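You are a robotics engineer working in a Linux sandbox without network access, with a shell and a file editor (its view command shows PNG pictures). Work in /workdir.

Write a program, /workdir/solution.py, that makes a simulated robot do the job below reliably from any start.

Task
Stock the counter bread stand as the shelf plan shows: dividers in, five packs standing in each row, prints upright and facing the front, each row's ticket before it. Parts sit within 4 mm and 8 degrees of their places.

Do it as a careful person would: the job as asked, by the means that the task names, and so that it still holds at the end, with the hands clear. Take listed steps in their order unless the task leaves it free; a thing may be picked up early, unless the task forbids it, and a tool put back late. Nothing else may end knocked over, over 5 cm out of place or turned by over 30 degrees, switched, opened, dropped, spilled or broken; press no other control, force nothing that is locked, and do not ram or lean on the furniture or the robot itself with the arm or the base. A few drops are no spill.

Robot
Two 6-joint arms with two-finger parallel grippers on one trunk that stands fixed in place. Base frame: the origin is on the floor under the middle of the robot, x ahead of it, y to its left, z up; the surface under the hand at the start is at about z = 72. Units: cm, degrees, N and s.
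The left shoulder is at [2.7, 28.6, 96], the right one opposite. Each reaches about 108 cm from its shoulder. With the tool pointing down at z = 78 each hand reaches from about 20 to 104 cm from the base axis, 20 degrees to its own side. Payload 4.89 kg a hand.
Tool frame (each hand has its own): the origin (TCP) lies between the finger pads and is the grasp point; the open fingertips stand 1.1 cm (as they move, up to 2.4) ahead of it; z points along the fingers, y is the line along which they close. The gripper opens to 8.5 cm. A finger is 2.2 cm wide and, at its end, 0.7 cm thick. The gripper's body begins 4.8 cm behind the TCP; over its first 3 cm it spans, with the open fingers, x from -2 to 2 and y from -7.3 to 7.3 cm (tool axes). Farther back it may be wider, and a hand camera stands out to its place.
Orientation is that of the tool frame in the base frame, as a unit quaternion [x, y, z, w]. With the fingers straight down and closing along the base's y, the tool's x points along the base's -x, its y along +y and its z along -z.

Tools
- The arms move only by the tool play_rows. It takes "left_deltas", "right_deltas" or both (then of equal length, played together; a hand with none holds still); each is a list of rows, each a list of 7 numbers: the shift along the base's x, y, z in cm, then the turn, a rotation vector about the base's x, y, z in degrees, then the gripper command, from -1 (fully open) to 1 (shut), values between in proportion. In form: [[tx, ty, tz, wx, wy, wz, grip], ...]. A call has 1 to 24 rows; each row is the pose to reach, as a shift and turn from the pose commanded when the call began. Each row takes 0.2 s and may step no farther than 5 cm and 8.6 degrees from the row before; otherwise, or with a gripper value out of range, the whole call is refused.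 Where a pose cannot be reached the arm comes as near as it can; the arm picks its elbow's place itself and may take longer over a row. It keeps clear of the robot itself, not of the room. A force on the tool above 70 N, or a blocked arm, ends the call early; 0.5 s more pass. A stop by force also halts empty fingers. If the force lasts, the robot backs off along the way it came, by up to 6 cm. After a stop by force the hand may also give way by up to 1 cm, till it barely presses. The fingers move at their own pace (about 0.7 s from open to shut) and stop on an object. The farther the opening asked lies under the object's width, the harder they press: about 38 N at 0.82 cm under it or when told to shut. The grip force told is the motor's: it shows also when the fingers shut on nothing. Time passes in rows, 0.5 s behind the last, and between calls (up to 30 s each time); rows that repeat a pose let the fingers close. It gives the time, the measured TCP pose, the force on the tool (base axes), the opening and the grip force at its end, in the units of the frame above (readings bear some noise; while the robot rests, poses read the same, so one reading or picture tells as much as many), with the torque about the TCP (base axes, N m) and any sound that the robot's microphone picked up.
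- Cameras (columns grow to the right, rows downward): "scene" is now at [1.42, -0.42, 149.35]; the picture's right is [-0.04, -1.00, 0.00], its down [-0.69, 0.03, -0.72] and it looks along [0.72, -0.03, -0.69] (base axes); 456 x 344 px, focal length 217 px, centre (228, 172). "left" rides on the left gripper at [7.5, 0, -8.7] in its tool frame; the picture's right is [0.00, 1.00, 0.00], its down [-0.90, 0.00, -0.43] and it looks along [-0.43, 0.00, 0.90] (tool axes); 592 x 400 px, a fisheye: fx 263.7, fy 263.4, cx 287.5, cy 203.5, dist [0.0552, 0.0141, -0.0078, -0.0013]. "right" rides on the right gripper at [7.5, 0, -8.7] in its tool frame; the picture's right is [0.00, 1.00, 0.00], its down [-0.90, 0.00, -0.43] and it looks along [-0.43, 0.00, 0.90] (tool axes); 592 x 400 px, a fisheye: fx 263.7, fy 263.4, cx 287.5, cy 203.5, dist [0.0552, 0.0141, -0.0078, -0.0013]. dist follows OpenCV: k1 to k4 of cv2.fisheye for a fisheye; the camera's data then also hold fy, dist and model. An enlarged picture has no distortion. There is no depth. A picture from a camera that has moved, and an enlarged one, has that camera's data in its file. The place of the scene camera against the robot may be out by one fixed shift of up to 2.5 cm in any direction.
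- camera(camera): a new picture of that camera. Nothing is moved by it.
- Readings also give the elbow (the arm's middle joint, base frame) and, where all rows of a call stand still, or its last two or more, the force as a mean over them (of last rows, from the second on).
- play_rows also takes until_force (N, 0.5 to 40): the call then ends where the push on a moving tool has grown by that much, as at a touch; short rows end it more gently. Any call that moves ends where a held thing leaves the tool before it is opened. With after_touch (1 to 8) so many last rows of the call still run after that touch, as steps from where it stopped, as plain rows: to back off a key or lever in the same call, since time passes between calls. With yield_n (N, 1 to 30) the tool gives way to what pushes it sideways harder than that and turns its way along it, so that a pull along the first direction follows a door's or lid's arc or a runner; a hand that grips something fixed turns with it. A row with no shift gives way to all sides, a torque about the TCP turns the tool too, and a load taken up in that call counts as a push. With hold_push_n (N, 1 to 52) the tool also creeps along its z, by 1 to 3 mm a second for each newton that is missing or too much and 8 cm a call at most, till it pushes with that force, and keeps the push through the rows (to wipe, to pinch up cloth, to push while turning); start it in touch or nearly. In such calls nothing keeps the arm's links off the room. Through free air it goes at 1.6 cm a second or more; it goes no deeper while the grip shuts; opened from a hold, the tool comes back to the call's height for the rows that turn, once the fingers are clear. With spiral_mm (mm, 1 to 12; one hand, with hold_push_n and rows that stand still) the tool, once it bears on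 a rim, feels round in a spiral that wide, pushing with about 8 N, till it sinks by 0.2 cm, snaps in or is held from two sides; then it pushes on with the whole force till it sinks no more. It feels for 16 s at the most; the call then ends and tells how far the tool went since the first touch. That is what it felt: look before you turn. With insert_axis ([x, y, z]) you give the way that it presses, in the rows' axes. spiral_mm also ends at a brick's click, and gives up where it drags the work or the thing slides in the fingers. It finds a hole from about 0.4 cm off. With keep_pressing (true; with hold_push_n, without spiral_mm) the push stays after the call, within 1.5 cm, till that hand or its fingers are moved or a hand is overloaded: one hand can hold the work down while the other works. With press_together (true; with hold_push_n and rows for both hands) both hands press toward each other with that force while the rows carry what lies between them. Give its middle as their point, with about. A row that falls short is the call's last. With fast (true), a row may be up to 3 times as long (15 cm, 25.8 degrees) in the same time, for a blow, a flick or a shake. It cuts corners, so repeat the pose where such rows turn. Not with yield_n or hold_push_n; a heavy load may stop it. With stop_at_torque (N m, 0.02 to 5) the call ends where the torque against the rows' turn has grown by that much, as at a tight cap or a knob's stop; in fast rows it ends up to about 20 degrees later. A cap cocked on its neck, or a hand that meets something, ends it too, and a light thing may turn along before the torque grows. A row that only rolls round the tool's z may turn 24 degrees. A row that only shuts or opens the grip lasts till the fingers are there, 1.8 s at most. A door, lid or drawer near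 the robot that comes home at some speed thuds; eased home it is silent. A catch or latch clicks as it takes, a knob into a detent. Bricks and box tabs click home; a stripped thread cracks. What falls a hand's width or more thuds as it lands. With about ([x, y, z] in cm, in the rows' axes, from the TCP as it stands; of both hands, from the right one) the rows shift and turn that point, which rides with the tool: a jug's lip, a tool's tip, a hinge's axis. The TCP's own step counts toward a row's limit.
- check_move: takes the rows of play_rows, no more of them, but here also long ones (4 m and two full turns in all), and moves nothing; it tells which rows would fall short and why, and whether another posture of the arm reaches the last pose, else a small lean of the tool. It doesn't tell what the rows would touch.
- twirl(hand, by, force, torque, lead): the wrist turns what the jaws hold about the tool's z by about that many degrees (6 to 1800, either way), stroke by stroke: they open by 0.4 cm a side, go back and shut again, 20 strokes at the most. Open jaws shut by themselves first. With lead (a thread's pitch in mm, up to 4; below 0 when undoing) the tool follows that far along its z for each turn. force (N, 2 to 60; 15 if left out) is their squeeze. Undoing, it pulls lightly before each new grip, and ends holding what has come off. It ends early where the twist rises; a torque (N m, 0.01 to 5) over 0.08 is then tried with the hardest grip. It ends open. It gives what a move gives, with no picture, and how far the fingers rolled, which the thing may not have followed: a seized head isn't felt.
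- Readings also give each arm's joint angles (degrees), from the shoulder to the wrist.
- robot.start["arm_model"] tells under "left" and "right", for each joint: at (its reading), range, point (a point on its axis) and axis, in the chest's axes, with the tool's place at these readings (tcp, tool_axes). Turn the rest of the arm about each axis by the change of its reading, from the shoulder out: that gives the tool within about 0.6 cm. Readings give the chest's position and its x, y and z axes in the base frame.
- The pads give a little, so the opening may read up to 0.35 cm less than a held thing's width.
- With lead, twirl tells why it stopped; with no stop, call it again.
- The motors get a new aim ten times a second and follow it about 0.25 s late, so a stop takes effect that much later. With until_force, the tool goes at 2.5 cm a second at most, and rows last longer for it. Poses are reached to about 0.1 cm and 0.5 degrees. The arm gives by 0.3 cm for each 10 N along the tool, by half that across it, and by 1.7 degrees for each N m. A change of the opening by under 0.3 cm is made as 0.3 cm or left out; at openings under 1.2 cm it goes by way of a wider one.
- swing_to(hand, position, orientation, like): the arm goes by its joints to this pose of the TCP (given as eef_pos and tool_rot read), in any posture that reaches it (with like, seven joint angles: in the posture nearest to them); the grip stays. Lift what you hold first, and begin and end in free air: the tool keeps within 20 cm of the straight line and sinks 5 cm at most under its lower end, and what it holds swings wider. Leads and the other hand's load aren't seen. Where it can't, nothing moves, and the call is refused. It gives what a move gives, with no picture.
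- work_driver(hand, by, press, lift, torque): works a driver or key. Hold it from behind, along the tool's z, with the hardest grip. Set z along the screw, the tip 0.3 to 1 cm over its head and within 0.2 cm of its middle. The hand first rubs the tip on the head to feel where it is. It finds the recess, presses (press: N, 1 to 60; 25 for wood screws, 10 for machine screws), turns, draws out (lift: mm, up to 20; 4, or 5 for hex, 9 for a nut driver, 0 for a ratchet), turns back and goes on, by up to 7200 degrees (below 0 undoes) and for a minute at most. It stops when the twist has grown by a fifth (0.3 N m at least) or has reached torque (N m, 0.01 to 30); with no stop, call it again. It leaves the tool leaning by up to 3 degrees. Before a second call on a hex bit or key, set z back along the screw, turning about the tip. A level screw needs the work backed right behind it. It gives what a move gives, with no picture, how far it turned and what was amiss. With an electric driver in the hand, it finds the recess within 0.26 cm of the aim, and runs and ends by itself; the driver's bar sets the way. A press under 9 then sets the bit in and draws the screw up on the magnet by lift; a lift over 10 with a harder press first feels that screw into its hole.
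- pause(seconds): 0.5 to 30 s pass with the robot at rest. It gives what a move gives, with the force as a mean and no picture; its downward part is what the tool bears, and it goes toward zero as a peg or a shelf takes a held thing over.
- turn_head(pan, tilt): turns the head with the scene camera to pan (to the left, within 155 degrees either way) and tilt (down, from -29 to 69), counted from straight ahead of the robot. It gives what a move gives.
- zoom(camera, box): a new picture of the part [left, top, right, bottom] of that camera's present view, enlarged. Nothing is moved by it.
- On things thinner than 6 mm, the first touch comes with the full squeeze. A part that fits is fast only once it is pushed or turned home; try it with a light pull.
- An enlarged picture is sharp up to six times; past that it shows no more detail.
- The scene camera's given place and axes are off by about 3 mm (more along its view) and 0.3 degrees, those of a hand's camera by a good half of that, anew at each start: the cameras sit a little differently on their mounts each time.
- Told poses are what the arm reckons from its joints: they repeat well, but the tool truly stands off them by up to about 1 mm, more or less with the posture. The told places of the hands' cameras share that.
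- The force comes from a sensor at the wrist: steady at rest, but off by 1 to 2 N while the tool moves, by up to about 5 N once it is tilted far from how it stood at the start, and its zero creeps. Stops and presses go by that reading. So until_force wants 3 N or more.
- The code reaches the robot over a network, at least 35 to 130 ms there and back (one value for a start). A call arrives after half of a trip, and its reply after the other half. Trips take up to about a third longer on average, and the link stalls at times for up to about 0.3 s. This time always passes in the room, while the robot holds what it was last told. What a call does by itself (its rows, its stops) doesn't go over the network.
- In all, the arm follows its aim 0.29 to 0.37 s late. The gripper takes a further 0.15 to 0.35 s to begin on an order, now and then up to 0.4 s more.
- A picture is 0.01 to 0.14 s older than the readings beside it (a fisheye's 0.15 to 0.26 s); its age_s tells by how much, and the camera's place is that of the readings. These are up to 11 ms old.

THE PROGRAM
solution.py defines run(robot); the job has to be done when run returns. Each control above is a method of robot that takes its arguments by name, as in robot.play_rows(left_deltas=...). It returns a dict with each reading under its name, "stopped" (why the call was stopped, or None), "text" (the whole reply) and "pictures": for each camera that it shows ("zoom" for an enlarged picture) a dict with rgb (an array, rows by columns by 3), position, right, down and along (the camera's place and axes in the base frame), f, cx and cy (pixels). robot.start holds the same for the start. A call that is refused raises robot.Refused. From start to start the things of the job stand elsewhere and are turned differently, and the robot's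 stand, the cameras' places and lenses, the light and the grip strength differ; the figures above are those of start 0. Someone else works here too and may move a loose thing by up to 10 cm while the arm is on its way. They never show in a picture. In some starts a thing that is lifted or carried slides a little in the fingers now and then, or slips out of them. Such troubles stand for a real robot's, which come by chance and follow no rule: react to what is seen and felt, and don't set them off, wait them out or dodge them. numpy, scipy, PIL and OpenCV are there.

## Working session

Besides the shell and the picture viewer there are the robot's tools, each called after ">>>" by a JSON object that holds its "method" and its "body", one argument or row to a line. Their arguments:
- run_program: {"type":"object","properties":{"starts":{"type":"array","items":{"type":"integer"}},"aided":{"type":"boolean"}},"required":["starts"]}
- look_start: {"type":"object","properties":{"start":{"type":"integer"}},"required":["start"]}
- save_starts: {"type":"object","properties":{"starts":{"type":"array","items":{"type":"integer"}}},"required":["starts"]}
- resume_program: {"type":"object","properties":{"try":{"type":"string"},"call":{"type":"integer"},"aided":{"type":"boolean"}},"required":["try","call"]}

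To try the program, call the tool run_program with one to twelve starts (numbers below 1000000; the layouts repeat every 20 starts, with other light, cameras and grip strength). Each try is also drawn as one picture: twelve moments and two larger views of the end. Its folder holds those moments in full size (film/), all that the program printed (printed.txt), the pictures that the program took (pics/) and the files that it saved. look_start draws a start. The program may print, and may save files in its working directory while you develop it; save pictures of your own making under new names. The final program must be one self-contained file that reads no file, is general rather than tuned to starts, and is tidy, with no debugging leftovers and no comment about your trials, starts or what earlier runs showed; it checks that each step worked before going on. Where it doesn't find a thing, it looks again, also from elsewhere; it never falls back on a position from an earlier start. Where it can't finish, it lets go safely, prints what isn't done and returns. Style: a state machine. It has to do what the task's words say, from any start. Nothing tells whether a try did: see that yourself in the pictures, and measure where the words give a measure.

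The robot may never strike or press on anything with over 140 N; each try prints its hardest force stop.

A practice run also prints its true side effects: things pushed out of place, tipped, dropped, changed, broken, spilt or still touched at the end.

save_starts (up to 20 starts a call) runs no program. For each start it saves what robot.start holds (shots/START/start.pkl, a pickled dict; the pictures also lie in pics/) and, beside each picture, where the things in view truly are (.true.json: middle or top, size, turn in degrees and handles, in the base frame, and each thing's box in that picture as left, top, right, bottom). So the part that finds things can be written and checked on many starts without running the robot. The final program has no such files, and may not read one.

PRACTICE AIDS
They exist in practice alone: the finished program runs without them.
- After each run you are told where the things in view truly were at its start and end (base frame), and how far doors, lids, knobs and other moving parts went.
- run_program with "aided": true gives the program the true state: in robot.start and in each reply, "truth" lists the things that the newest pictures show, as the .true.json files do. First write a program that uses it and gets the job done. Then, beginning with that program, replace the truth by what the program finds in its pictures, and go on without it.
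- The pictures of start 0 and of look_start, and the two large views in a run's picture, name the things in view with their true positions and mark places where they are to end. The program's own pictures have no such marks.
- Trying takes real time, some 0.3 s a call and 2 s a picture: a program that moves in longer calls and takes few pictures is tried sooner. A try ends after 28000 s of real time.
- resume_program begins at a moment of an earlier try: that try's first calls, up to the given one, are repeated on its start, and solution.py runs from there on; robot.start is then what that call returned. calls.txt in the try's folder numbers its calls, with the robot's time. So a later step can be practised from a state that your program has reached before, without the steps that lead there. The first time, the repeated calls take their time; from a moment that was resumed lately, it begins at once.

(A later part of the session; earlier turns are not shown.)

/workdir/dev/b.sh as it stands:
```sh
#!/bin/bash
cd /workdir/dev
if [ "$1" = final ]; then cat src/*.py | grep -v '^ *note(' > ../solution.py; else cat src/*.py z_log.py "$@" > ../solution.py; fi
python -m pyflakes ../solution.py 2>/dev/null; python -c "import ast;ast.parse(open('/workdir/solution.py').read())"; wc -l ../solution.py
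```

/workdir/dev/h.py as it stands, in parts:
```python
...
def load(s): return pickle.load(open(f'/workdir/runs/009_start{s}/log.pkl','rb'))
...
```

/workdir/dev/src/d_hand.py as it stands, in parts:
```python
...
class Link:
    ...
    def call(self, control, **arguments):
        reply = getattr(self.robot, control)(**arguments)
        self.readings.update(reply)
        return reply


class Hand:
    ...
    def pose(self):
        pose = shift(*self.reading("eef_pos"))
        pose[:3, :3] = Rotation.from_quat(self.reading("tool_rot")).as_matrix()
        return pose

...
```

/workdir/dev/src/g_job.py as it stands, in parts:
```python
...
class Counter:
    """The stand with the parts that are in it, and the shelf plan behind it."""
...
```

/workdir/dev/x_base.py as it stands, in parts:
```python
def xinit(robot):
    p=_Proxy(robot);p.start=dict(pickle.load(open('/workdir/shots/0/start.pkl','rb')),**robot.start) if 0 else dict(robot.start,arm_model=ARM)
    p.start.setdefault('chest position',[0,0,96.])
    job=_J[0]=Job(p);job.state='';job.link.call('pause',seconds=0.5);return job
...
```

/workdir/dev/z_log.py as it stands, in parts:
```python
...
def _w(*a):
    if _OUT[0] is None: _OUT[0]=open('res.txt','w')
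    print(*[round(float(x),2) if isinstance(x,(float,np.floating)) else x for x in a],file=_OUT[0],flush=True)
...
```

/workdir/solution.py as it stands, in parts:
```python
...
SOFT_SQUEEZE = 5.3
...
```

```bash
cd /workdir/dev
cat > t101.py <<'E'
import pickle,glob,sys,numpy as np
ev=pickle.load(open(f'/workdir/runs/{sys.argv[1]}/log.pkl','rb'))
st=None;part=''
for e in ev:
    if e[0]=='state': st=e[1]
    if e[0]=='note' and e[1]=='part': part=e[2][0]
    if e[0]=='call' and 'left_opening' in e[3]:
        r=e[3]
        for s in('left','right'):
            f=np.linalg.norm(r[s+'_wrist_force'])
            if (r[s+'_grasp_force']>7.5 and r[s+'_opening']>1) or f>9: print(e[1],st,part,s,r[s+'_opening'],r[s+'_grasp_force'],r[s+'_wrist_force'],r[s+'_eef_pos'],(r['stopped'] or '')[:40])
        if 'sound' in r or any('sound' in k or 'heard' in k for k in r): print(e[1],st,part,{k:v for k,v in r.items() if 'sound' in k or 'heard' in k})
E
python t101.py 055_start3 | cut -c1-200; grep -n "pink" ../runs/055_start3/res.txt | grep -v "   part" | awk '{print $1,$4,$6}' | tr '\n' ';' | cut -c1-3000
```

```text
344 grasp green pack right 3.47 8.5 [-1.7, -0.6, 1.9] [86.78, -24.66, 77.94] 
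346 grasp green pack right 3.37 31.6 [-0.3, -0.8, -0.2] [86.77, -24.67, 77.87] 
459 grasp pink pack {'heard': 'crack'}
572 insert pink pack left 3.43 7.6 [-0.6, -0.2, 0.6] [71.03, 10.39, 79.91] stopped in row 24 (left hand): the force
659 grasp blue pack left 3.26 17.3 [-0.4, 0.2, 0.6] [87.54, 42.65, 77.81] 
665 carry blue pack {'heard': 'thud'}
733 grasp blue pack left 3.47 7.9 [0.0, -0.1, 0.4] [92.47, 42.6, 77.73] 
737 grasp blue pack left 3.57 7.6 [-0.1, 0.5, 2.6] [92.47, 42.6, 77.82] 
397:choose 7 383;398:find 7 383;400:approach 7 385;402:aim 7 386;405:grasp 7 387;407:carry 7 391;408:align 7 393;412:enter 7 394;413:insert 7 395;416:release 7 396;417:verify 7 398;421:judge 7 399;422:lean 7 399;426:judge 7 405;427:tick_off 7 405;428:choose 8 405;429:approach 8 405;431:aim 8 406;434:grasp 8 407;436:carry 8 411;438:lost 8 415;439:trace 8 415;448:judge 8 428;449:approach 8 428;450:drag 8 428;455:trace 8 436;460:judge 8 442;461:approach 8 442;463:grasp 8 443;467:trace 8 461;472:judge 8 467;473:approach 8 467;475:grasp 8 469;477:carry 8 485;478:check_offer 8 488;483:take_over 8 494;485:carry 8 503;486:align 8 505;490:enter 8 506;491:insert 8 507;493:release 8 509;494:verify 8 511;498:judge 8 512;499:lean 8 512;503:judge 8 518;504:tick_off 8 518;505:choose 9 518;506:approach 9 518;508:aim 9 521;511:grasp 9 522;513:carry 9 526;514:align 9 528;518:enter 9 529;519:insert 9 530;522:release 9 531;523:verify 9 533;527:judge 9 534;528:lean 9 534;532:judge 9 540;533:tick_off 9 540;534:choose 10 540;535:approach 10 540;537:aim 10 541;540:grasp 10 542;542:carry 10 546;543:align 10 548;547:enter 10 549;548:insert 10 550;551:release 10 552;552:verify 10 554;556:judge 10 555;557:lean 10 555;561:judge 10 561;562:tick_off 10 561;563:choose 11 561;564:approach 11 561;566:aim 11 562;569:grasp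 11 563;571:carry 11 567;572:align 11 569;576:enter 11 570;577:insert 11 571;580:release 11 572;581:verify 11 574;585:judge 11 575;586:lean 11 575;590:judge 11 581;591:tick_off 11 581;
```

```bash
cd /workdir/dev; cat > t102.py <<'E'
import pickle,glob,sys,numpy as np
ev=pickle.load(open(f'/workdir/runs/{sys.argv[1]}/log.pkl','rb'));lo,hi=map(int,sys.argv[2:4]);s=sys.argv[4]
for e in ev:
    if e[0]=='state': st=e[1]
    if e[0]=='call' and 'left_opening' in e[3] and lo<=e[1]<=hi:
        r=e[3];print(e[1],st,r['time_s'],r[s+'_opening'],r[s+'_grasp_force'],r[s+'_wrist_force'],r[s+'_eef_pos'],(r['stopped'] or '')[:60],r.get('heard',''))
E
python t102.py 055_start3 441 487 right; sed -n 461,478p ../runs/055_start3/res.txt
cat > t103.py <<'E'
import pickle,glob,collections
c=collections.Counter()
for f in sorted(glob.glob('/workdir/runs/0[2-5]*/log.pkl')):
    try: ev=pickle.load(open(f,'rb'))
    except Exception: continue
    st=''
    for e in ev:
        if not isinstance(e,tuple): break
        if e[0]=='state': st=e[1]
        if e[0]=='call' and e[3].get('heard'):
            c[e[3]['heard']]+=1
            if 'thud' not in e[3]['heard']: print(f,e[1],st,e[3]['heard'])
print(c)
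E
python t103.py
```

```text
441 trace 1062.3 4.05 0.0 [-0.9, -0.2, -1.3] [37.97, -52.03, 103.97]  
443 approach 1072.4 4.05 0.0 [-1.2, -0.4, -1.1] [37.97, -52.02, 103.97]  
444 grasp 1074.2 4.05 0.1 [-1.0, -0.7, -1.3] [37.97, -52.03, 103.98]  
445 grasp 1079.8 4.05 0.0 [-1.0, -0.4, -1.4] [37.97, -52.02, 103.98]  
446 grasp 1082.1 4.05 0.1 [-0.8, -0.6, -1.2] [37.97, -52.02, 103.98]  
447 grasp 1083.5 4.05 0.0 [-1.1, -0.7, -1.2] [37.96, -52.03, 103.98]  
448 grasp 1084.9 4.05 0.1 [-0.8, -0.6, -1.2] [37.97, -52.03, 103.98]  
449 grasp 1086.9 4.05 0.0 [-1.1, -0.5, -1.3] [37.95, -52.03, 103.98]  
450 grasp 1088.7 4.05 0.1 [-1.2, -0.6, -1.2] [37.97, -52.03, 103.98]  
451 grasp 1090.8 4.05 0.2 [-1.0, -0.8, -1.3] [37.96, -52.03, 103.98] stopped in row 1 (left hand): the held thing left the tool;  
452 grasp 1092.2 4.05 0.1 [-1.0, -0.7, -1.3] [37.97, -52.03, 103.97]  
453 grasp 1093.6 4.05 0.1 [-1.3, -0.5, -1.2] [37.97, -52.03, 103.98]  
454 grasp 1095.0 4.05 0.1 [-1.0, -0.5, -1.3] [37.97, -52.03, 103.98]  
455 grasp 1096.3 4.05 0.0 [-1.1, -0.5, -1.3] [37.97, -52.02, 103.97]  
456 grasp 1097.5 4.05 0.0 [-1.0, -0.7, -1.4] [37.97, -52.03, 103.97]  
457 grasp 1098.9 4.05 0.1 [-1.1, -0.6, -1.3] [37.97, -52.02, 103.97]  
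458 grasp 1100.5 4.05 0.0 [-1.1, -0.5, -1.2] [37.97, -52.02, 103.97]  
459 grasp 1102.7 4.05 0.0 [-1.0, -0.6, -1.4] [37.97, -52.03, 103.98] stopped in row 1 (left hand): the held thing left the tool;  crack
460 grasp 1104.1 4.05 0.1 [-0.9, -0.6, -1.2] [37.97, -52.03, 103.98]  
461 grasp 1106.1 4.05 0.1 [-1.2, -0.5, -1.5] [37.97, -52.02, 103.98]  
462 trace 1111.3 4.05 0.0 [-1.2, -0.4, -0.8] [37.97, -52.02, 103.97]  
464 trace 1115.6 4.05 0.1 [-1.3, -0.1, -0.9] [37.97, -52.02, 103.98]  
466 trace 1119.9 4.05 0.0 [-1.1, -0.8, -0.7] [37.97, -52.03, 103.98]  
468 approach 1131.4 4.05 0.0 [-1.1, -0.6, -0.6] [37.97, -52.03, 103.97]  
469 approach 1135.5 4.05 0.2 [-1.2, 0.2, -0.8] [37.97, -52.03, 103.98]  
470 grasp 1137.3 4.05 0.1 [-1.3, 0.0, -0.8] [37.97, -52.02, 103.98]  
471 grasp 1142.9 4.05 0.0 [-1.0, 0.0, -0.7] [37.97, -52.03, 103.98]  
472 grasp 1145.5 4.05 0.1 [-1.3, -0.1, -0.6] [37.97, -52.02, 103.98]  
473 grasp 1146.8 4.05 0.1 [-1.2, -0.2, -0.9] [37.95, -52.03, 103.98]  
474 grasp 1148.6 4.05 0.1 [-0.9, -0.1, -0.9] [37.97, -52.02, 103.98]  
475 grasp 1149.8 4.05 0.1 [-0.9, 0.1, -0.8] [37.97, -52.02, 103.97]  
476 grasp 1151.2 4.05 0.0 [-1.1, 0.0, -0.8] [37.97, -52.02, 103.97]  
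477 grasp 1152.5 4.05 0.1 [-1.1, -0.2, -0.8] [37.97, -52.03, 103.98]  
478 grasp 1153.9 4.05 0.0 [-0.8, -0.2, -0.8] [37.97, -52.02, 103.98]  
479 grasp 1155.3 4.05 0.1 [-1.0, -0.1, -0.7] [37.96, -52.03, 103.98]  
480 grasp 1156.7 4.05 0.0 [-1.0, -0.1, -0.7] [37.97, -52.02, 103.97]  
481 grasp 1158.0 4.05 0.1 [-1.1, -0.1, -1.0] [37.96, -52.03, 103.98]  
482 grasp 1159.2 4.05 0.0 [-0.9, -0.3, -0.8] [37.97, -52.02, 103.98]  
483 grasp 1160.6 4.05 0.2 [-1.1, 0.0, -0.8] [37.96, -52.03, 103.98]  
484 grasp 1162.0 4.05 0.1 [-1.0, 0.1, -0.7] [37.97, -52.03, 103.98]  
485 grasp 1163.3 4.05 0.1 [-0.9, 0.1, -0.9] [37.96, -52.03, 103.98]  
486 carry 1165.1 4.05 0.0 [-0.9, 0.0, -0.7] [37.97, -52.03, 103.97]  
487 carry 1171.6 4.05 0.1 [-0.8, -1.0, -0.9] [37.97, -52.02, 103.98]  
approach pink pack 8 call 442 t 1062.3
   leg left 37 12.34 -0.65 0.67 4
grasp pink pack 8 call 443 t 1072.4
   STOP call 451 stopped in row 1 (left hand): the held thing left the tool;  ([92.31, 17.43, 74.07], [-0.4, -0.2, 0.7]) TRUE [  8.76 -12.49   5.7 ] y0 t76 h[74.1, 81.4]
   STOP call 459 stopped in row 1 (left hand): the held thing left the tool;  ([92.31, 17.44, 74.08], [-0.9, -0.3, 0.9]) TRUE [  8.76 -12.49   5.7 ] y0 t76 h[74.1, 81.4]
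   seize 0.0 6.36 0.2 [-0.9 -0.3  0.9]
trace pink pack 8 call 461 t 1106.1
   view 82
   view 83
   view 84
   part pink pack 89.58 at [-19.09   9.05   1.6 ] roll,lean [ -4.7 -89.7] yaw -150.3 
judge pink pack 8 call 467 t 1119.9
approach pink pack 8 call 467 t 1119.9
   leg left 41 11.6 0.0 0.0 4
grasp pink pack 8 call 469 t 1135.5
   seize 0.0 6.05 2.1 [-1.4 -0.1  3.3]
carry pink pack 8 call 485 t 1163.3
check_offer pink pack 8 call 488 t 1174.1
/workdir/runs/055_start3/log.pkl 459 grasp crack
Counter({'thud': 90, 'thud, thud, thud, thud': 1, 'crack': 1})
```

```bash
cd /workdir/dev; python t102.py 055_start3 443 505 left; cat > t104.py <<'E'
# edge grasps of packs
import pickle,glob,sys,numpy as np,collections
for d in sorted(glob.glob('/workdir/runs/0[2-5]*')):
    try: ev=pickle.load(open(d+'/log.pkl','rb'))
    except Exception as e: continue
    st=None;cur=[];part=''
    for e in ev:
        if e[0]=='note' and e[1]=='part': part=e[2][0]
        if e[0]=='state':
            if st in('grasp',) and cur and 'pack' in part:
                s=min(('left','right'),key=lambda s:cur[-1][1][s+'_eef_pos'][2])
                q=[(n,r[s+'_opening'],r[s+'_grasp_force'],'!' if r.get('stopped') else '') for n,r in cur]
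                if q[0][1]>7: print(d[-12:],q[0][0],e[1],' '.join('%.2f/%.1f%s'%x[1:] for x in q if x[1]<7.15 or x[3] and x[1]<7.9))
            st=e[1];cur=[]
        if e[0]=='call' and 'left_opening' in e[3]: cur.append((e[1],e[3]))
E
python t104.py
```

```text
443 approach 1072.4 8.19 0.0 [-1.0, -0.9, 1.3] [92.2, 18.05, 81.75]  
444 grasp 1074.2 8.19 0.1 [-1.2, -0.5, 0.8] [92.41, 17.34, 78.24]  
445 grasp 1079.8 8.19 0.0 [-1.0, -1.1, 0.7] [92.42, 17.38, 74.64]  
446 grasp 1082.1 8.19 0.0 [-0.8, -0.3, 1.0] [92.41, 17.41, 73.78]  
447 grasp 1083.5 6.73 0.9 [-1.3, -0.9, 4.5] [92.39, 17.35, 73.99]  
448 grasp 1084.9 7.31 0.1 [-1.0, -0.8, 1.7] [92.39, 17.46, 73.82]  
449 grasp 1086.9 6.63 1.4 [-1.6, -1.0, 5.0] [92.36, 17.43, 74.02]  
450 grasp 1088.7 7.31 0.0 [-0.9, -0.6, 0.3] [92.35, 17.44, 74.01]  
451 grasp 1090.8 6.49 0.0 [-0.4, -0.2, 0.7] [92.31, 17.43, 74.07] stopped in row 1 (left hand): the held thing left the tool;  
452 grasp 1092.2 7.34 0.0 [-0.6, -0.3, 0.9] [92.31, 17.43, 74.05]  
453 grasp 1093.6 6.49 0.0 [-0.7, -0.5, 0.8] [92.31, 17.44, 74.06]  
454 grasp 1095.0 7.34 0.0 [-0.3, -0.2, 1.0] [92.31, 17.44, 74.06]  
455 grasp 1096.3 6.39 0.6 [-0.6, -0.7, 1.4] [92.33, 17.44, 74.07]  
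456 grasp 1097.5 7.28 0.0 [-0.3, -0.5, 1.0] [92.32, 17.44, 74.07]  
457 grasp 1098.9 6.32 0.9 [-0.7, -0.9, 1.2] [92.32, 17.44, 74.09]  
458 grasp 1100.5 7.31 0.0 [-0.9, -0.5, 0.6] [92.32, 17.44, 74.09]  
459 grasp 1102.7 6.36 0.2 [-0.9, -0.3, 0.9] [92.31, 17.44, 74.08] stopped in row 1 (left hand): the held thing left the tool;  crack
460 grasp 1104.1 8.23 0.1 [-1.1, -0.4, 0.5] [92.31, 17.45, 74.08]  
461 grasp 1106.1 8.23 0.0 [-1.2, -1.0, 0.0] [92.38, 17.39, 81.79]  
462 trace 1111.3 8.53 0.0 [-0.6, 0.4, 0.3] [93.37, 23.41, 90.14]  
464 trace 1115.6 8.53 0.1 [0.5, 0.3, -0.2] [89.42, 18.64, 90.23]  
466 trace 1119.9 8.53 0.1 [-0.8, 0.6, 0.2] [93.38, 14.43, 90.33]  
468 approach 1131.4 8.23 0.0 [-0.2, -1.3, 0.1] [92.77, 16.71, 90.05]  
469 approach 1135.5 8.23 0.1 [-1.3, 0.0, 1.1] [92.51, 17.74, 81.65]  
470 grasp 1137.3 8.23 0.1 [-0.9, -1.5, 1.1] [92.52, 17.73, 78.23]  
471 grasp 1142.9 8.23 0.0 [-0.8, -0.7, 0.9] [92.51, 17.77, 74.66]  
472 grasp 1145.5 8.23 0.0 [-0.7, -0.5, 1.2] [92.51, 17.76, 73.75]  
473 grasp 1146.8 6.63 1.4 [-1.5, -0.7, 5.2] [92.52, 17.71, 74.01]  
474 grasp 1148.6 7.31 0.0 [-0.5, -0.6, 0.4] [92.51, 17.71, 74.01]  
475 grasp 1149.8 6.63 0.0 [-0.7, -0.5, 0.7] [92.51, 17.71, 74.02]  
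476 grasp 1151.2 7.31 0.0 [-1.0, -0.4, 0.6] [92.51, 17.71, 74.02]  
477 grasp 1152.5 6.43 0.1 [-0.6, -0.5, 1.8] [92.5, 17.71, 74.06]  
478 grasp 1153.9 7.31 0.0 [-0.6, -0.3, 1.0] [92.5, 17.71, 73.96]  
479 grasp 1155.3 6.36 0.2 [-1.9, -0.6, 3.1] [92.48, 17.68, 74.08]  
480 grasp 1156.7 7.34 0.1 [-0.5, -0.5, 0.5] [92.47, 17.71, 73.98]  
481 grasp 1158.0 6.26 0.2 [-1.1, -0.3, 3.0] [92.46, 17.7, 74.1]  
482 grasp 1159.2 7.34 0.1 [-0.6, -0.7, 0.2] [92.53, 17.69, 73.99]  
483 grasp 1160.6 6.15 0.0 [-0.9, -0.6, 3.4] [92.51, 17.67, 74.13]  
484 grasp 1162.0 7.34 0.0 [-0.5, -0.8, 0.7] [92.51, 17.67, 74.02]  
485 grasp 1163.3 6.05 2.1 [-1.4, -0.1, 3.3] [92.49, 17.68, 74.15]  
486 carry 1165.1 6.05 1.9 [-0.7, -0.6, -0.1] [92.48, 17.71, 76.69]  
487 carry 1171.6 6.05 1.4 [-2.3, 0.3, 2.6] [68.2, 1.16, 101.98]  
488 carry 1174.1 6.05 1.5 [-2.1, 0.1, 2.8] [66.29, -0.13, 101.34]  
489 check_offer 1179.5 6.05 1.3 [-2.5, 0.5, 1.5] [66.27, -0.17, 101.35]  
491 check_offer 1183.8 6.05 2.4 [-2.3, 0.4, 2.6] [66.27, -0.16, 101.34]  
493 check_offer 1188.1 6.05 1.7 [-1.8, 0.7, 2.6] [66.27, -0.16, 101.34]  
495 take_over 1197.3 6.05 2.3 [-2.2, 0.8, 2.5] [66.27, -0.16, 101.34]  
496 take_over 1199.0 6.05 1.8 [-2.1, 0.3, 2.0] [66.28, -0.17, 101.34]  
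497 take_over 1204.6 6.05 1.4 [-1.9, 0.7, 2.4] [66.27, -0.16, 101.34]  
498 take_over 1207.2 6.05 1.4 [-2.2, 0.5, 2.4] [66.27, -0.16, 101.34]  
499 take_over 1208.5 5.98 0.7 [-2.5, 0.6, 2.7] [66.27, -0.16, 101.34]  
500 take_over 1209.9 8.19 0.0 [-2.5, 0.5, 2.8] [66.27, -0.16, 101.37]  
501 take_over 1213.1 8.19 0.0 [-2.6, -1.0, 2.2] [60.76, 8.06, 100.22]  
502 take_over 1218.7 8.19 0.1 [0.2, -0.4, -0.3] [37.93, 52.06, 104.07]  
503 take_over 1219.8 8.19 0.1 [0.0, -0.2, -0.1] [37.95, 52.07, 104.06]  
504 carry 1221.8 8.19 0.1 [0.2, -0.2, -0.2] [37.94, 52.07, 104.06]  
505 carry 1227.4 8.19 0.1 [0.0, -0.4, 0.1] [37.95, 52.07, 104.06]  
/027_start11 97 carry 6.80/9.2 6.99/0.0 6.80/10.5 6.99/0.1 6.84/10.2 6.99/0.1 6.84/9.5 6.99/0.0 6.84/10.2 6.99/0.0 6.84/9.7 6.99/0.0 6.84/10.9
s/027_start5 102 trace 
s/027_start5 112 trace 
s/027_start5 124 carry 6.84/9.6 6.99/0.2 6.84/10.3 6.99/0.1 6.84/10.1 7.08/0.1 6.84/9.6 7.08/0.1 6.79/9.7 7.08/0.1 6.79/9.4 7.08/0.1 6.79/9.7
/029_start11 130 carry 6.69/1.1 6.69/2.1 6.69/2.9 6.69/4.6 6.69/3.7 6.69/4.4
/029_start11 303 trace 
/029_start11 314 trace 
/029_start11 327 trace 
/029_start11 405 trace 
/029_start11 430 trace 
/029_start11 443 trace 
/029_start11 469 trace 
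/029_start11 482 trace 
/029_start13 132 carry 6.72/1.0 6.64/1.4 6.60/4.3 6.60/3.9 6.60/3.3
/029_start13 244 carry 6.68/6.1! 6.52/0.3 6.56/5.9 6.56/6.2 6.56/6.2
s/029_start5 259 trace 
s/029_start5 270 trace 
s/029_start5 298 trace 
s/029_start5 337 carry 6.67/0.2 6.61/1.2 6.53/3.3 6.47/3.4 6.47/3.5 6.47/2.8 6.44/3.0 6.44/4.0 6.44/3.7
s/029_start5 531 trace 6.67/0.1 6.55/0.0 6.47/0.0 6.29/0.0 6.21/0.2 6.09/0.0 6.00/0.0
s/029_start5 556 carry 6.73/2.7 6.67/0.1 6.53/0.2 6.41/1.4 6.35/2.1 6.23/2.4 6.61/2.2! 6.00/0.3! 6.00/0.0
/032_start11 147 carry 6.73/0.3 6.63/0.8 6.59/2.7 6.48/1.8! 6.48/0.7 6.44/3.6 6.44/3.5
/032_start11 414 carry 6.76/1.4 6.63/1.6 6.59/1.5 6.52/3.0 6.52/2.1 6.52/4.6
/032_start13 277 carry 6.72/0.1 6.64/2.9 6.68/4.1
/032_start19 121 carry 6.73/0.9 6.63/0.9 6.59/4.0
/033_start64 282 carry 6.64/1.0 6.64/1.3 6.84/1.6! 6.60/2.4 6.60/2.9 6.57/4.1
s/054_start1 453 carry 6.63/0.3 6.57/0.9 6.53/1.2 6.53/3.7
s/054_start1 510 trace 6.77/1.6 6.63/0.6 6.53/1.4 6.44/3.5 6.47/3.0 6.53/5.1! 6.67/0.0!
s/054_start1 537 carry 6.67/0.1 6.63/0.5 6.53/2.1 6.57/4.8! 6.47/2.2 6.57/0.2! 6.47/4.0!
/055_start10 247 carry 6.69/0.8 6.69/2.1 6.69/3.5 6.64/4.5
/055_start10 410 carry 6.56/2.0 6.51/3.2 6.45/7.4 6.49/3.0 6.51/3.0 6.49/3.7
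/055_start12 128 carry 6.64/0.6 6.64/2.0 6.61/2.2 6.55/1.2 6.55/6.6
/055_start12 347 carry 6.64/5.0
/055_start12 598 carry 6.88/16.1 6.84/13.9 6.84/14.5 6.88/14.1 6.84/14.3 6.84/13.1 6.84/14.0
/055_start12 623 carry 6.97/17.3 6.91/14.9 6.88/15.1 6.91/14.9 6.88/14.0 6.88/14.6 6.88/14.2
/055_start12 650 carry 6.97/18.9 6.84/13.9 6.84/14.1 6.84/13.4 6.84/13.3 6.84/13.3 6.84/13.9
/055_start12 675 carry 6.91/14.9 6.97/13.9 6.88/14.6 6.88/14.3 6.88/15.2 6.88/14.0 6.88/13.9
/055_start12 702 carry 7.00/18.7 6.84/14.5 6.84/14.1 6.84/14.0 6.84/13.9 6.84/13.2 6.88/14.5
/055_start12 733 trace 
/055_start12 760 carry 6.88/14.7 6.88/14.4 6.91/14.4 6.88/14.1 6.88/13.6 6.88/14.1 6.88/13.9
s/055_start2 182 carry 7.11/9.8 6.89/2.9 6.83/3.6 6.89/4.9
s/055_start2 203 carry 7.08/8.6 7.03/9.8 7.08/8.0 7.08/7.7 7.08/7.9
s/055_start2 230 trace 
s/055_start2 255 trace 
s/055_start2 282 trace 
s/055_start2 369 carry 6.72/3.2 6.47/2.6 6.64/3.8
s/055_start2 432 trace 
s/055_start2 459 trace 
s/055_start2 484 trace 
s/055_start2 511 trace 
s/055_start3 140 carry 6.63/0.3 6.60/1.8 6.53/0.0! 6.53/0.1 6.43/0.2 6.26/1.0 6.19/2.2
s/055_start3 444 trace 6.73/0.9 6.63/1.4 6.49/0.0! 6.49/0.0 6.39/0.6 6.32/0.9 6.36/0.2!
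s/055_start3 470 carry 6.63/1.4 6.63/0.0 6.43/0.1 6.36/0.2 6.26/0.2 6.15/0.0 6.05/2.1
s/055_start4 150 carry 6.67/0.1 6.60/1.1 7.44/0.1! 6.48/0.1 6.43/1.7 6.17/29.4 6.31/2.3
s/055_start4 387 carry 6.67/0.9 6.65/2.3 6.60/0.8! 6.55/1.0 6.53/1.7 6.48/5.1
s/055_start4 603 carry 6.65/5.8
s/055_start5 196 carry 6.73/0.0 6.64/2.7 6.87/0.5 6.61/6.5
s/055_start5 346 trace 
s/055_start5 374 trace 
s/055_start5 402 carry 
s/055_start5 427 carry 
s/055_start5 453 carry 
s/055_start5 481 carry 
s/055_start5 626 carry 6.61/2.9 6.41/15.0 6.53/2.4 6.55/14.6! 6.53/3.4 6.47/4.1
s/055_start8 191 carry 6.69/0.7 6.63/1.9 6.63/2.7 6.59/2.9 6.55/4.9
s/055_start8 366 carry 6.69/1.2 6.73/3.4 6.73/3.8
s/055_start8 525 carry 6.52/1.4 6.48/1.4 6.40/2.5! 6.40/3.0 6.37/2.5 6.33/4.0
s/055_start9 169 carry 7.10/12.7 6.98/7.7 6.98/8.1 7.06/5.5 6.98/7.7 7.06/5.2 7.06/4.7
s/055_start9 202 carry 
s/055_start9 238 trace 
s/055_start9 263 trace 
s/055_start9 290 trace 
s/055_start9 365 trace 
s/055_start9 406 trace 
s/055_start9 434 trace 
s/055_start9 448 trace 
s/055_start9 474 trace 
s/055_start9 501 trace 
```

```bash
cd /workdir/dev
cat > x14.py <<'E'
_near=lambda:""
def run(robot):
    job=xinit(robot);h=min(job.hands,key=lambda h:h.pose[2,3]);P=h.pose
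    def rd(st=None): return '%.2f/%.1f%s'%(h.opening,h.squeeze,'!' if st else '')
    def rows(ops,dz=0,**k):
        r=job.link.call('play_rows',**{h.side+'_deltas':[[0,0,dz*((i+1)%2),0,0,0,float(1-2*o/8.5)] for i,o in enumerate(ops)]},**k);return rd(r['stopped'])
    A=3.25
    V=[[[3.36],[A]],[[3.56],[A]],[[3.36]*6+[A]*4],[[3.18],[A]],[[3.18]*5+[A]*4],[[3.44],[A]]]
    out=collections.defaultdict(list)
    for i in range(24):
        for v in V:
            rows([3.88]);out[str(v)].append('>'.join(rows(o) for o in v))
    for k,v in out.items(): _w(k,' '.join(v))
E
./b.sh x_base.py x14.py
```

```text
2106 ../solution.py
```

>>> {"method": "resume_program", "body": {
  "try": "054_start3",
  "call": 109,
  "aided": true
}}

```text
start 3: the program ran to its end; ended at 902 s after 385 calls; force stops 0; side effects: row soft roll is still touched; picture: runs/060_start3/film.png
truly, at the start (base frame, cm): counter bread stand middle [82.2, 1.1, 76.0], turned 170.0 degrees; row divider middle [79.6, -39.9, 75.3], turned -81.0 degrees; row divider middle [80.1, -43.4, 75.3], turned -81.0 degrees; fresh soft roll pack middle [67.1, -25.4, 75.7], turned -87.0 degrees; fresh soft roll pack middle [72.3, -25.1, 75.7], turned -87.0 degrees; fresh soft roll pack middle [77.4, -24.8, 75.7], turned -87.0 degrees; fresh soft roll pack middle [82.6, -24.4, 75.7], turned -87.0 degrees; fresh soft roll pack middle [87.7, -24.1, 75.7], turned -87.0 degrees; soft roll ticket middle [98.0, -35.5, 75.0], turned -123.0 degrees; fresh milk roll pack middle [73.0, 43.0, 75.7], turned -91.0 degrees; fresh milk roll pack middle [78.2, 42.9, 75.7], turned -92.0 degrees; fresh milk roll pack middle [83.4, 42.8, 75.7], turned -91.0 degrees; fresh milk roll pack middle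 [88.6, 42.7, 75.7], turned -91.0 degrees; fresh milk roll pack middle [93.7, 42.6, 75.7], turned -92.0 degrees; milk roll ticket middle [106.3, -22.7, 75.0], turned -123.0 degrees; fresh bean roll pack middle [72.7, 30.5, 75.7], turned -91.0 degrees
truly, at the end (base frame, cm): counter bread stand middle [82.2, 1.1, 76.0], turned 170.0 degrees; row divider middle [88.1, -1.9, 76.9], turned -10.0 degrees; row divider middle [75.7, 0.3, 76.9], turned 170.0 degrees; fresh soft roll pack middle [71.4, 9.7, 77.7], turned 160.0 degrees; fresh soft roll pack middle [72.1, -25.1, 75.7], turned -87.0 degrees; fresh soft roll pack middle [77.3, -24.8, 75.7], turned -87.0 degrees; fresh soft roll pack middle [82.5, -24.5, 75.7], turned -87.0 degrees; fresh soft roll pack middle [87.6, -24.1, 75.7], turned -88.0 degrees; soft roll ticket middle [98.0, -35.5, 75.0], turned -123.0 degrees; fresh milk roll pack middle [73.0, 43.0, 75.7], turned -91.0 degrees; fresh milk roll pack middle [78.2, 42.9, 75.7], turned -92.0 degrees; fresh milk roll pack middle [83.4, 42.8, 75.7], turned -91.0 degrees; fresh milk roll pack middle [88.6, 42.7, 75.7], turned -91.0 degrees; fresh milk roll pack middle [93.7, 42.6, 75.7], turned -92.0 degrees; milk roll ticket middle [106.3, -22.7, 75.0], turned -123.0 degrees; fresh bean roll pack middle [72.7, 30.5, 75.7], turned -91.0 degrees
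```

```bash
cd /workdir/dev; grep -v STOP ../runs/060_start3/res.txt
```

```text
[[3.36], [3.25]] 3.43/1.4>3.40/4.5 3.40/2.0>3.40/4.4 3.43/2.6>3.57/0.0 3.43/1.7>4.22/1.1 3.43/2.3>3.40/4.3 3.43/2.4>4.08/0.1 3.40/2.3>3.40/5.8! 3.43/2.2>3.40/3.5! 3.40/1.9>4.15/1.3! 3.40/1.7>3.40/4.2 3.43/3.0>3.33/34.8 3.40/2.7>3.40/4.2 3.40/2.7>3.40/4.8 3.43/2.8>3.40/4.9! 3.43/2.4>3.40/5.6! 3.43/2.7>4.22/0.4 3.43/2.0>3.43/4.2! 3.43/2.4>3.84/0.1 3.43/2.2>3.40/5.7 3.43/1.6>3.40/4.8 3.43/1.8>3.40/5.4! 3.40/2.1>3.40/4.7 3.43/0.1>3.43/4.2! 3.40/1.0>3.37/5.2
[[3.56], [3.25]] 3.54/0.1>3.40/4.2 3.57/0.0>3.40/4.0 3.60/0.0>3.37/22.1 3.54/0.1>3.40/4.9 3.57/0.2>3.40/4.0 3.60/0.0>3.40/5.3 3.57/0.0>3.37/15.5 3.54/0.1>3.40/4.6 3.57/0.0>3.26/32.6 3.60/0.0>3.40/4.8 3.57/0.1>3.40/4.5 3.57/0.0>3.37/12.5 3.57/0.0>3.33/30.6 3.57/0.0>3.33/34.1 3.57/0.0>3.40/7.4 3.60/0.0>3.40/5.0 3.60/0.0>3.40/7.0 3.60/0.1>3.40/7.8 3.57/0.2>3.37/18.5 3.57/0.0>3.40/3.8 3.57/0.0>3.37/13.0 3.57/0.1>3.40/4.0 3.57/0.1>3.33/2.3 3.60/0.1>3.37/3.7
[[3.36, 3.36, 3.36, 3.36, 3.36, 3.36, 3.25, 3.25, 3.25, 3.25]] 3.37/9.9! 3.40/5.2 3.40/5.1 3.40/4.4 3.37/11.5 3.64/1.6! 3.91/1.1! 3.40/6.3! 3.40/2.1! 3.47/2.1! 3.40/4.2 3.40/7.1 4.22/1.5! 3.40/3.6 3.40/4.4 3.40/3.8! 3.40/4.9 3.40/3.8! 3.40/6.9 4.25/0.1! 3.37/1.0! 4.25/0.5! 3.37/2.5! 3.37/5.4
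[[3.18], [3.25]] 3.40/6.2>3.40/6.2 3.40/5.7>3.40/6.3 3.40/6.6>3.40/6.1 3.40/6.4>3.40/6.1 3.40/6.8>3.40/7.0 3.40/6.3>3.40/5.4 3.40/6.5>3.40/6.4 3.40/6.2>3.40/6.2 3.37/6.1>3.37/6.4 3.40/5.6>3.40/6.6 3.40/6.3>3.40/6.2 3.40/9.9>3.40/9.2 3.40/5.7>3.40/5.4 3.40/6.2>3.40/6.3 3.40/6.1>3.40/6.5 3.40/6.1>3.40/7.2 3.40/6.6>3.40/6.1 3.40/6.7>3.40/7.1 3.40/8.3>3.40/4.9 3.40/8.0>3.40/8.0 3.37/6.4>3.37/7.3 3.40/6.0>3.40/5.7 3.37/6.0>3.37/6.4 3.37/8.2>3.37/7.5
[[3.18, 3.18, 3.18, 3.18, 3.18, 3.25, 3.25, 3.25, 3.25]] 3.33/32.1 3.37/8.6 3.37/12.9 3.40/7.7 3.40/8.3 3.40/7.2 3.40/6.4 3.37/8.6 3.37/8.7 3.40/6.4 3.40/8.2 3.40/8.0 3.40/6.9 3.40/7.7 3.40/8.4 3.40/5.1 3.40/7.3 3.40/7.6 3.40/6.1 3.40/7.6 3.37/8.1 3.37/8.6 3.37/4.4 3.37/8.2
[[3.44], [3.25]] 3.47/0.1>3.40/6.3 3.47/0.1>3.40/4.8 3.43/0.6>3.40/7.0 3.43/0.6>3.40/7.3 3.43/0.9>3.40/6.8 3.43/0.2>3.40/6.9 3.43/0.5>3.40/7.3 3.43/0.4>3.40/7.4 3.43/0.1>4.11/0.1 3.43/0.4>3.40/6.2 3.43/0.5>3.40/6.6 3.43/1.4>3.40/7.2 3.43/0.4>3.40/7.0 3.43/0.6>3.40/7.3 3.43/0.6>3.40/6.4 3.47/0.0>3.40/6.5 3.43/0.1>3.40/7.5 3.43/0.2>3.40/7.3 3.43/0.6>3.40/7.0 3.43/0.3>3.40/7.4 3.43/0.1>3.37/7.7 3.43/0.5>3.33/32.8 3.43/0.0>3.43/0.0 3.47/0.1>3.37/4.7
```

```bash
cd /workdir/dev; cat > t105.py <<'E'
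# closings of normal pack grasps with reconstructed asks
import pickle,glob,sys,numpy as np,collections
D=[]
for d in sorted(sum([glob.glob(f'/workdir/runs/{r}_start*') for r in sys.argv[1:]],[])):
    try: ev=pickle.load(open(d+'/log.pkl','rb'))
    except Exception as e: continue
    src=open(d+'/solution.py').read()
    if 'abs(self.squeeze - SOFT_SQUEEZE) < 1.6' not in src or 'SOFT_SQUEEZE = 5.3' not in src or '3.48, 5.3, 3.31' not in src: print('other',d);continue
    st=None;cur=[];trims=collections.defaultdict(float)
    for e in ev:
        if e[0]=='note' and e[1]=='seize':
            op=e[2][1];s=[s for s in('left','right') if cur[-1][1][s+'_opening']==op][0]
            q=[(n,r[s+'_opening'],r[s+'_grasp_force'],bool(r.get('stopped'))) for n,r in cur]
            k=max([i for i,x in enumerate(q) if 5.1<x[1]<5.5],default=None)
            if k is not None and 3<op<4.4 and (len(q)-k)%2==0:
                trim=trims[s];C=[]
                for n,o,f,stop in q[k+1::2]:
                    ok=not stop and o<3.63 and f<12
                    C.append([3.31+trim,o,f,ok])
                    if ok:
                        trim+=(f-5.3)/45
                        if abs(f-5.3)<1.6: trims[s]=max(trim,-0.2)
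                good=[c for c in C if c[3]]
                if good:
                    w=np.median([c[1] for c in good])
                    for i,c in enumerate(C): D.append((d[-12:]+s[0],i,w-c[0],c[1]-c[0],c[2],c[3],w))
        if e[0]=='state': st=e[1];cur=[]
        if e[0]=='call' and 'left_opening' in e[3]: cur.append((e[1],e[3]))
pickle.dump(D,open('/tmp/D.pkl','wb'))
g=np.array([x[2] for x in D]);f=np.array([x[4] for x in D]);ok=np.array([x[5] for x in D]);i0=np.array([x[1] for x in D])
print(len(D),(i0==0).sum())
for lo in np.arange(-0.02,0.42,0.02):
    m=(g>=lo)&(g<lo+.02)
    if m.any(): print('%.2f n %d events %d'%(lo,m.sum(),(~ok[m]).sum()),np.percentile(f[m&ok],[5,25,50,75,95]).round(1) if (m&ok).any() else '')
by=collections.defaultdict(list)
for x in D: by[x[0]].append(x)
for k,v in by.items():
    o=[x for x in v if x[5]]
    if len(v)>8: print(k,len(v),'ev',len(v)-len(o),'gap %.2f'%np.median([x[2] for x in v]),'N/cm %.0f'%np.median([x[4]/max(x[3],.01) for x in o]),'w %.2f sd %.3f'%(np.median([x[6] for x in v]),np.std([x[6] for x in v if x[1]==0])))
E
python t105.py 036 037 038 039 040 041 042 054 055
```

```text
1069 684
0.00 n 6 events 5 [1.9 1.9 1.9 1.9 1.9]
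0.02 n 3 events 1 [1.2 1.2 1.2 1.3 1.3]
0.04 n 8 events 0 [1.1 1.4 2.7 5.7 5.8]
0.06 n 17 events 7 [0.7 2.7 2.9 5.  6.4]
0.08 n 23 events 8 [2.1 2.8 3.1 3.8 6.3]
0.10 n 52 events 22 [1.7 3.  3.5 5.  6.7]
0.12 n 75 events 24 [2.6 3.4 4.1 5.2 6.6]
0.14 n 122 events 35 [3.1 4.  4.5 5.3 7.2]
0.16 n 248 events 48 [3.2 4.  4.6 5.4 6.3]
0.18 n 159 events 8 [3.6 4.4 5.1 5.8 7.4]
0.20 n 136 events 6 [3.9 4.7 5.1 6.  7.6]
0.22 n 92 events 0 [3.8 4.7 5.6 6.8 8.2]
0.24 n 58 events 2 [4.3 5.3 6.4 7.5 9.5]
0.26 n 26 events 0 [4.1 5.6 6.5 7.2 9.1]
0.28 n 14 events 0 [ 3.9  4.6  6.2  6.8 10. ]
0.30 n 15 events 2 [4.3 5.2 5.9 6.5 8.2]
0.32 n 7 events 0 [ 6.4  7.   9.1  9.6 10.3]
0.34 n 6 events 3 [ 4.9  5.9  7.3  9.2 10.7]
0.36 n 2 events 0 [ 8.   8.5  9.2  9.8 10.3]
/036_start62l 17 ev 3 gap 0.17 N/cm 26 w 3.43 sd 0.048
/036_start65r 30 ev 13 gap 0.17 N/cm 24 w 3.48 sd 0.040
/036_start65l 14 ev 4 gap 0.16 N/cm 28 w 3.41 sd 0.019
/036_start67r 10 ev 1 gap 0.17 N/cm 29 w 3.47 sd 0.047
/036_start67l 10 ev 1 gap 0.18 N/cm 27 w 3.47 sd 0.033
/036_start68l 12 ev 0 gap 0.20 N/cm 26 w 3.43 sd 0.036
/036_start69l 11 ev 1 gap 0.18 N/cm 25 w 3.41 sd 0.051
/036_start70r 19 ev 4 gap 0.17 N/cm 27 w 3.48 sd 0.052
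/036_start70l 11 ev 3 gap 0.15 N/cm 25 w 3.40 sd 0.038
/036_start71l 10 ev 0 gap 0.17 N/cm 27 w 3.43 sd 0.042
/036_start72l 16 ev 1 gap 0.20 N/cm 26 w 3.46 sd 0.041
/036_start73l 14 ev 2 gap 0.17 N/cm 31 w 3.48 sd 0.049
/036_start83l 18 ev 1 gap 0.17 N/cm 29 w 3.48 sd 0.027
/036_start84l 16 ev 0 gap 0.29 N/cm 17 w 3.49 sd 0.054
039_start103l 22 ev 0 gap 0.21 N/cm 24 w 3.48 sd 0.044
039_start104l 15 ev 0 gap 0.22 N/cm 24 w 3.48 sd 0.026
/039_start74l 17 ev 1 gap 0.19 N/cm 26 w 3.48 sd 0.046
/039_start75l 21 ev 8 gap 0.19 N/cm 30 w 3.49 sd 0.056
/039_start76l 20 ev 2 gap 0.19 N/cm 27 w 3.46 sd 0.051
/039_start77l 12 ev 0 gap 0.20 N/cm 28 w 3.48 sd 0.045
/039_start78l 11 ev 1 gap 0.19 N/cm 26 w 3.41 sd 0.024
/039_start79r 10 ev 0 gap 0.21 N/cm 22 w 3.48 sd 0.011
/039_start79l 11 ev 1 gap 0.18 N/cm 23 w 3.40 sd 0.048
/039_start80r 14 ev 6 gap 0.18 N/cm 22 w 3.55 sd 0.038
/039_start80l 10 ev 0 gap 0.19 N/cm 27 w 3.46 sd 0.051
/039_start81l 13 ev 1 gap 0.15 N/cm 35 w 3.44 sd 0.040
/039_start81r 23 ev 9 gap 0.18 N/cm 29 w 3.49 sd 0.045
/039_start82l 24 ev 5 gap 0.17 N/cm 31 w 3.48 sd 0.030
/039_start82r 20 ev 10 gap 0.13 N/cm 42 w 3.51 sd 0.025
/039_start85r 13 ev 2 gap 0.18 N/cm 27 w 3.48 sd 0.013
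/039_start85l 10 ev 1 gap 0.16 N/cm 31 w 3.46 sd 0.036
s/054_start0r 9 ev 0 gap 0.20 N/cm 24 w 3.48 sd 0.030
s/054_start0l 13 ev 1 gap 0.18 N/cm 27 w 3.48 sd 0.033
s/054_start1l 15 ev 2 gap 0.15 N/cm 32 w 3.46 sd 0.056
s/054_start1r 18 ev 9 gap 0.15 N/cm 27 w 3.43 sd 0.023
/054_start10r 10 ev 0 gap 0.23 N/cm 21 w 3.48 sd 0.027
/054_start10l 10 ev 0 gap 0.21 N/cm 21 w 3.40 sd 0.049
/054_start11l 14 ev 0 gap 0.21 N/cm 24 w 3.48 sd 0.046
/054_start12l 15 ev 1 gap 0.18 N/cm 27 w 3.44 sd 0.040
/054_start14l 14 ev 0 gap 0.25 N/cm 21 w 3.48 sd 0.035
s/054_start3r 10 ev 4 gap 0.18 N/cm 30 w 3.47 sd 0.008
s/054_start3l 41 ev 18 gap 0.15 N/cm 31 w 3.44 sd 0.036
s/054_start4l 22 ev 6 gap 0.15 N/cm 35 w 3.48 sd 0.042
s/054_start5r 13 ev 0 gap 0.21 N/cm 24 w 3.48 sd 0.009
s/054_start5l 9 ev 2 gap 0.19 N/cm 21 w 3.42 sd 0.028
s/054_start6r 11 ev 0 gap 0.24 N/cm 21 w 3.48 sd 0.032
s/054_start6l 10 ev 0 gap 0.23 N/cm 21 w 3.42 sd 0.033
s/054_start8l 12 ev 0 gap 0.20 N/cm 24 w 3.46 sd 0.047
s/054_start9r 10 ev 2 gap 0.15 N/cm 33 w 3.47 sd 0.023
s/054_start9l 14 ev 4 gap 0.16 N/cm 33 w 3.47 sd 0.044
/055_start10r 17 ev 0 gap 0.23 N/cm 23 w 3.48 sd 0.031
/055_start10l 9 ev 0 gap 0.19 N/cm 27 w 3.46 sd 0.048
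/055_start12l 28 ev 11 gap 0.17 N/cm 26 w 3.46 sd 0.026
s/055_start3l 28 ev 8 gap 0.16 N/cm 33 w 3.47 sd 0.046
s/055_start4r 12 ev 5 gap 0.17 N/cm 29 w 3.48 sd 0.000
s/055_start4l 27 ev 6 gap 0.16 N/cm 31 w 3.48 sd 0.044
s/055_start5r 12 ev 0 gap 0.20 N/cm 24 w 3.48 sd 0.012
s/055_start5l 11 ev 1 gap 0.20 N/cm 26 w 3.39 sd 0.077
s/055_start8l 16 ev 0 gap 0.19 N/cm 26 w 3.44 sd 0.044
```

```bash
cd /workdir/dev
python - <<'E'
s=open('t105.py').read()
s=s.replace("        if e[0]=='state': st=e[1];cur=[]","        if e[0]=='note' and e[1]=='leg': gi=e[2][1]\n        if e[0]=='state': st=e[1];cur=[]")
s=s.replace("c[2],c[3],w))","c[2],c[3],w,gi if st=='grasp' else -1,cur[-1][1][s+'_eef_pos'][2],e[2][0]))")
s=s[:s.index("by=collections")]+'''
by=collections.defaultdict(list)
T=(0,-9,9,-17,17,-24,24,-31,31)
for x in D:
    if x[1]==0: by[(abs(T[x[7]%9]) if x[7]>=0 else -1,T[x[7]%9]>0,x[7]>8,x[8]>79.3)].append(x[6])
for k in sorted(by): print(k,len(by[k]),np.percentile(by[k],[5,25,50,75,95]).round(2))
'''
open('t106.py','w').write(s)
E
python t106.py 036 037 038 039 040 041 042 054 055 | tail -n +21
```

```text
(-1, True, False, True) 16 [3.42 3.46 3.48 3.5  3.53]
(0, False, False, False) 409 [3.37 3.44 3.48 3.48 3.53]
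(0, False, False, True) 5 [3.44 3.46 3.47 3.48 3.49]
(0, False, True, False) 51 [3.36 3.4  3.47 3.48 3.51]
(9, False, False, False) 46 [3.39 3.47 3.48 3.48 3.49]
(9, False, True, True) 8 [3.48 3.48 3.48 3.48 3.49]
(9, True, False, False) 56 [3.41 3.47 3.48 3.48 3.51]
(9, True, False, True) 2 [3.44 3.45 3.46 3.47 3.48]
(9, True, True, False) 1 [3.43 3.43 3.43 3.43 3.43]
(17, False, False, False) 20 [3.39 3.42 3.44 3.47 3.49]
(17, False, True, True) 2 [3.47 3.47 3.48 3.48 3.48]
(17, True, False, False) 20 [3.36 3.44 3.48 3.49 3.49]
(24, False, False, False) 4 [3.38 3.42 3.44 3.44 3.44]
(24, False, True, False) 5 [3.48 3.48 3.48 3.49 3.49]
(24, False, True, True) 17 [3.45 3.47 3.47 3.48 3.48]
(24, True, False, False) 2 [3.48 3.48 3.48 3.48 3.48]
(24, True, False, True) 1 [3.51 3.51 3.51 3.51 3.51]
(31, False, False, False) 1 [3.42 3.42 3.42 3.42 3.42]
(31, False, True, False) 7 [3.48 3.48 3.48 3.49 3.52]
(31, False, True, True) 3 [3.47 3.48 3.48 3.48 3.48]
(31, True, False, False) 8 [3.37 3.44 3.49 3.49 3.55]
```

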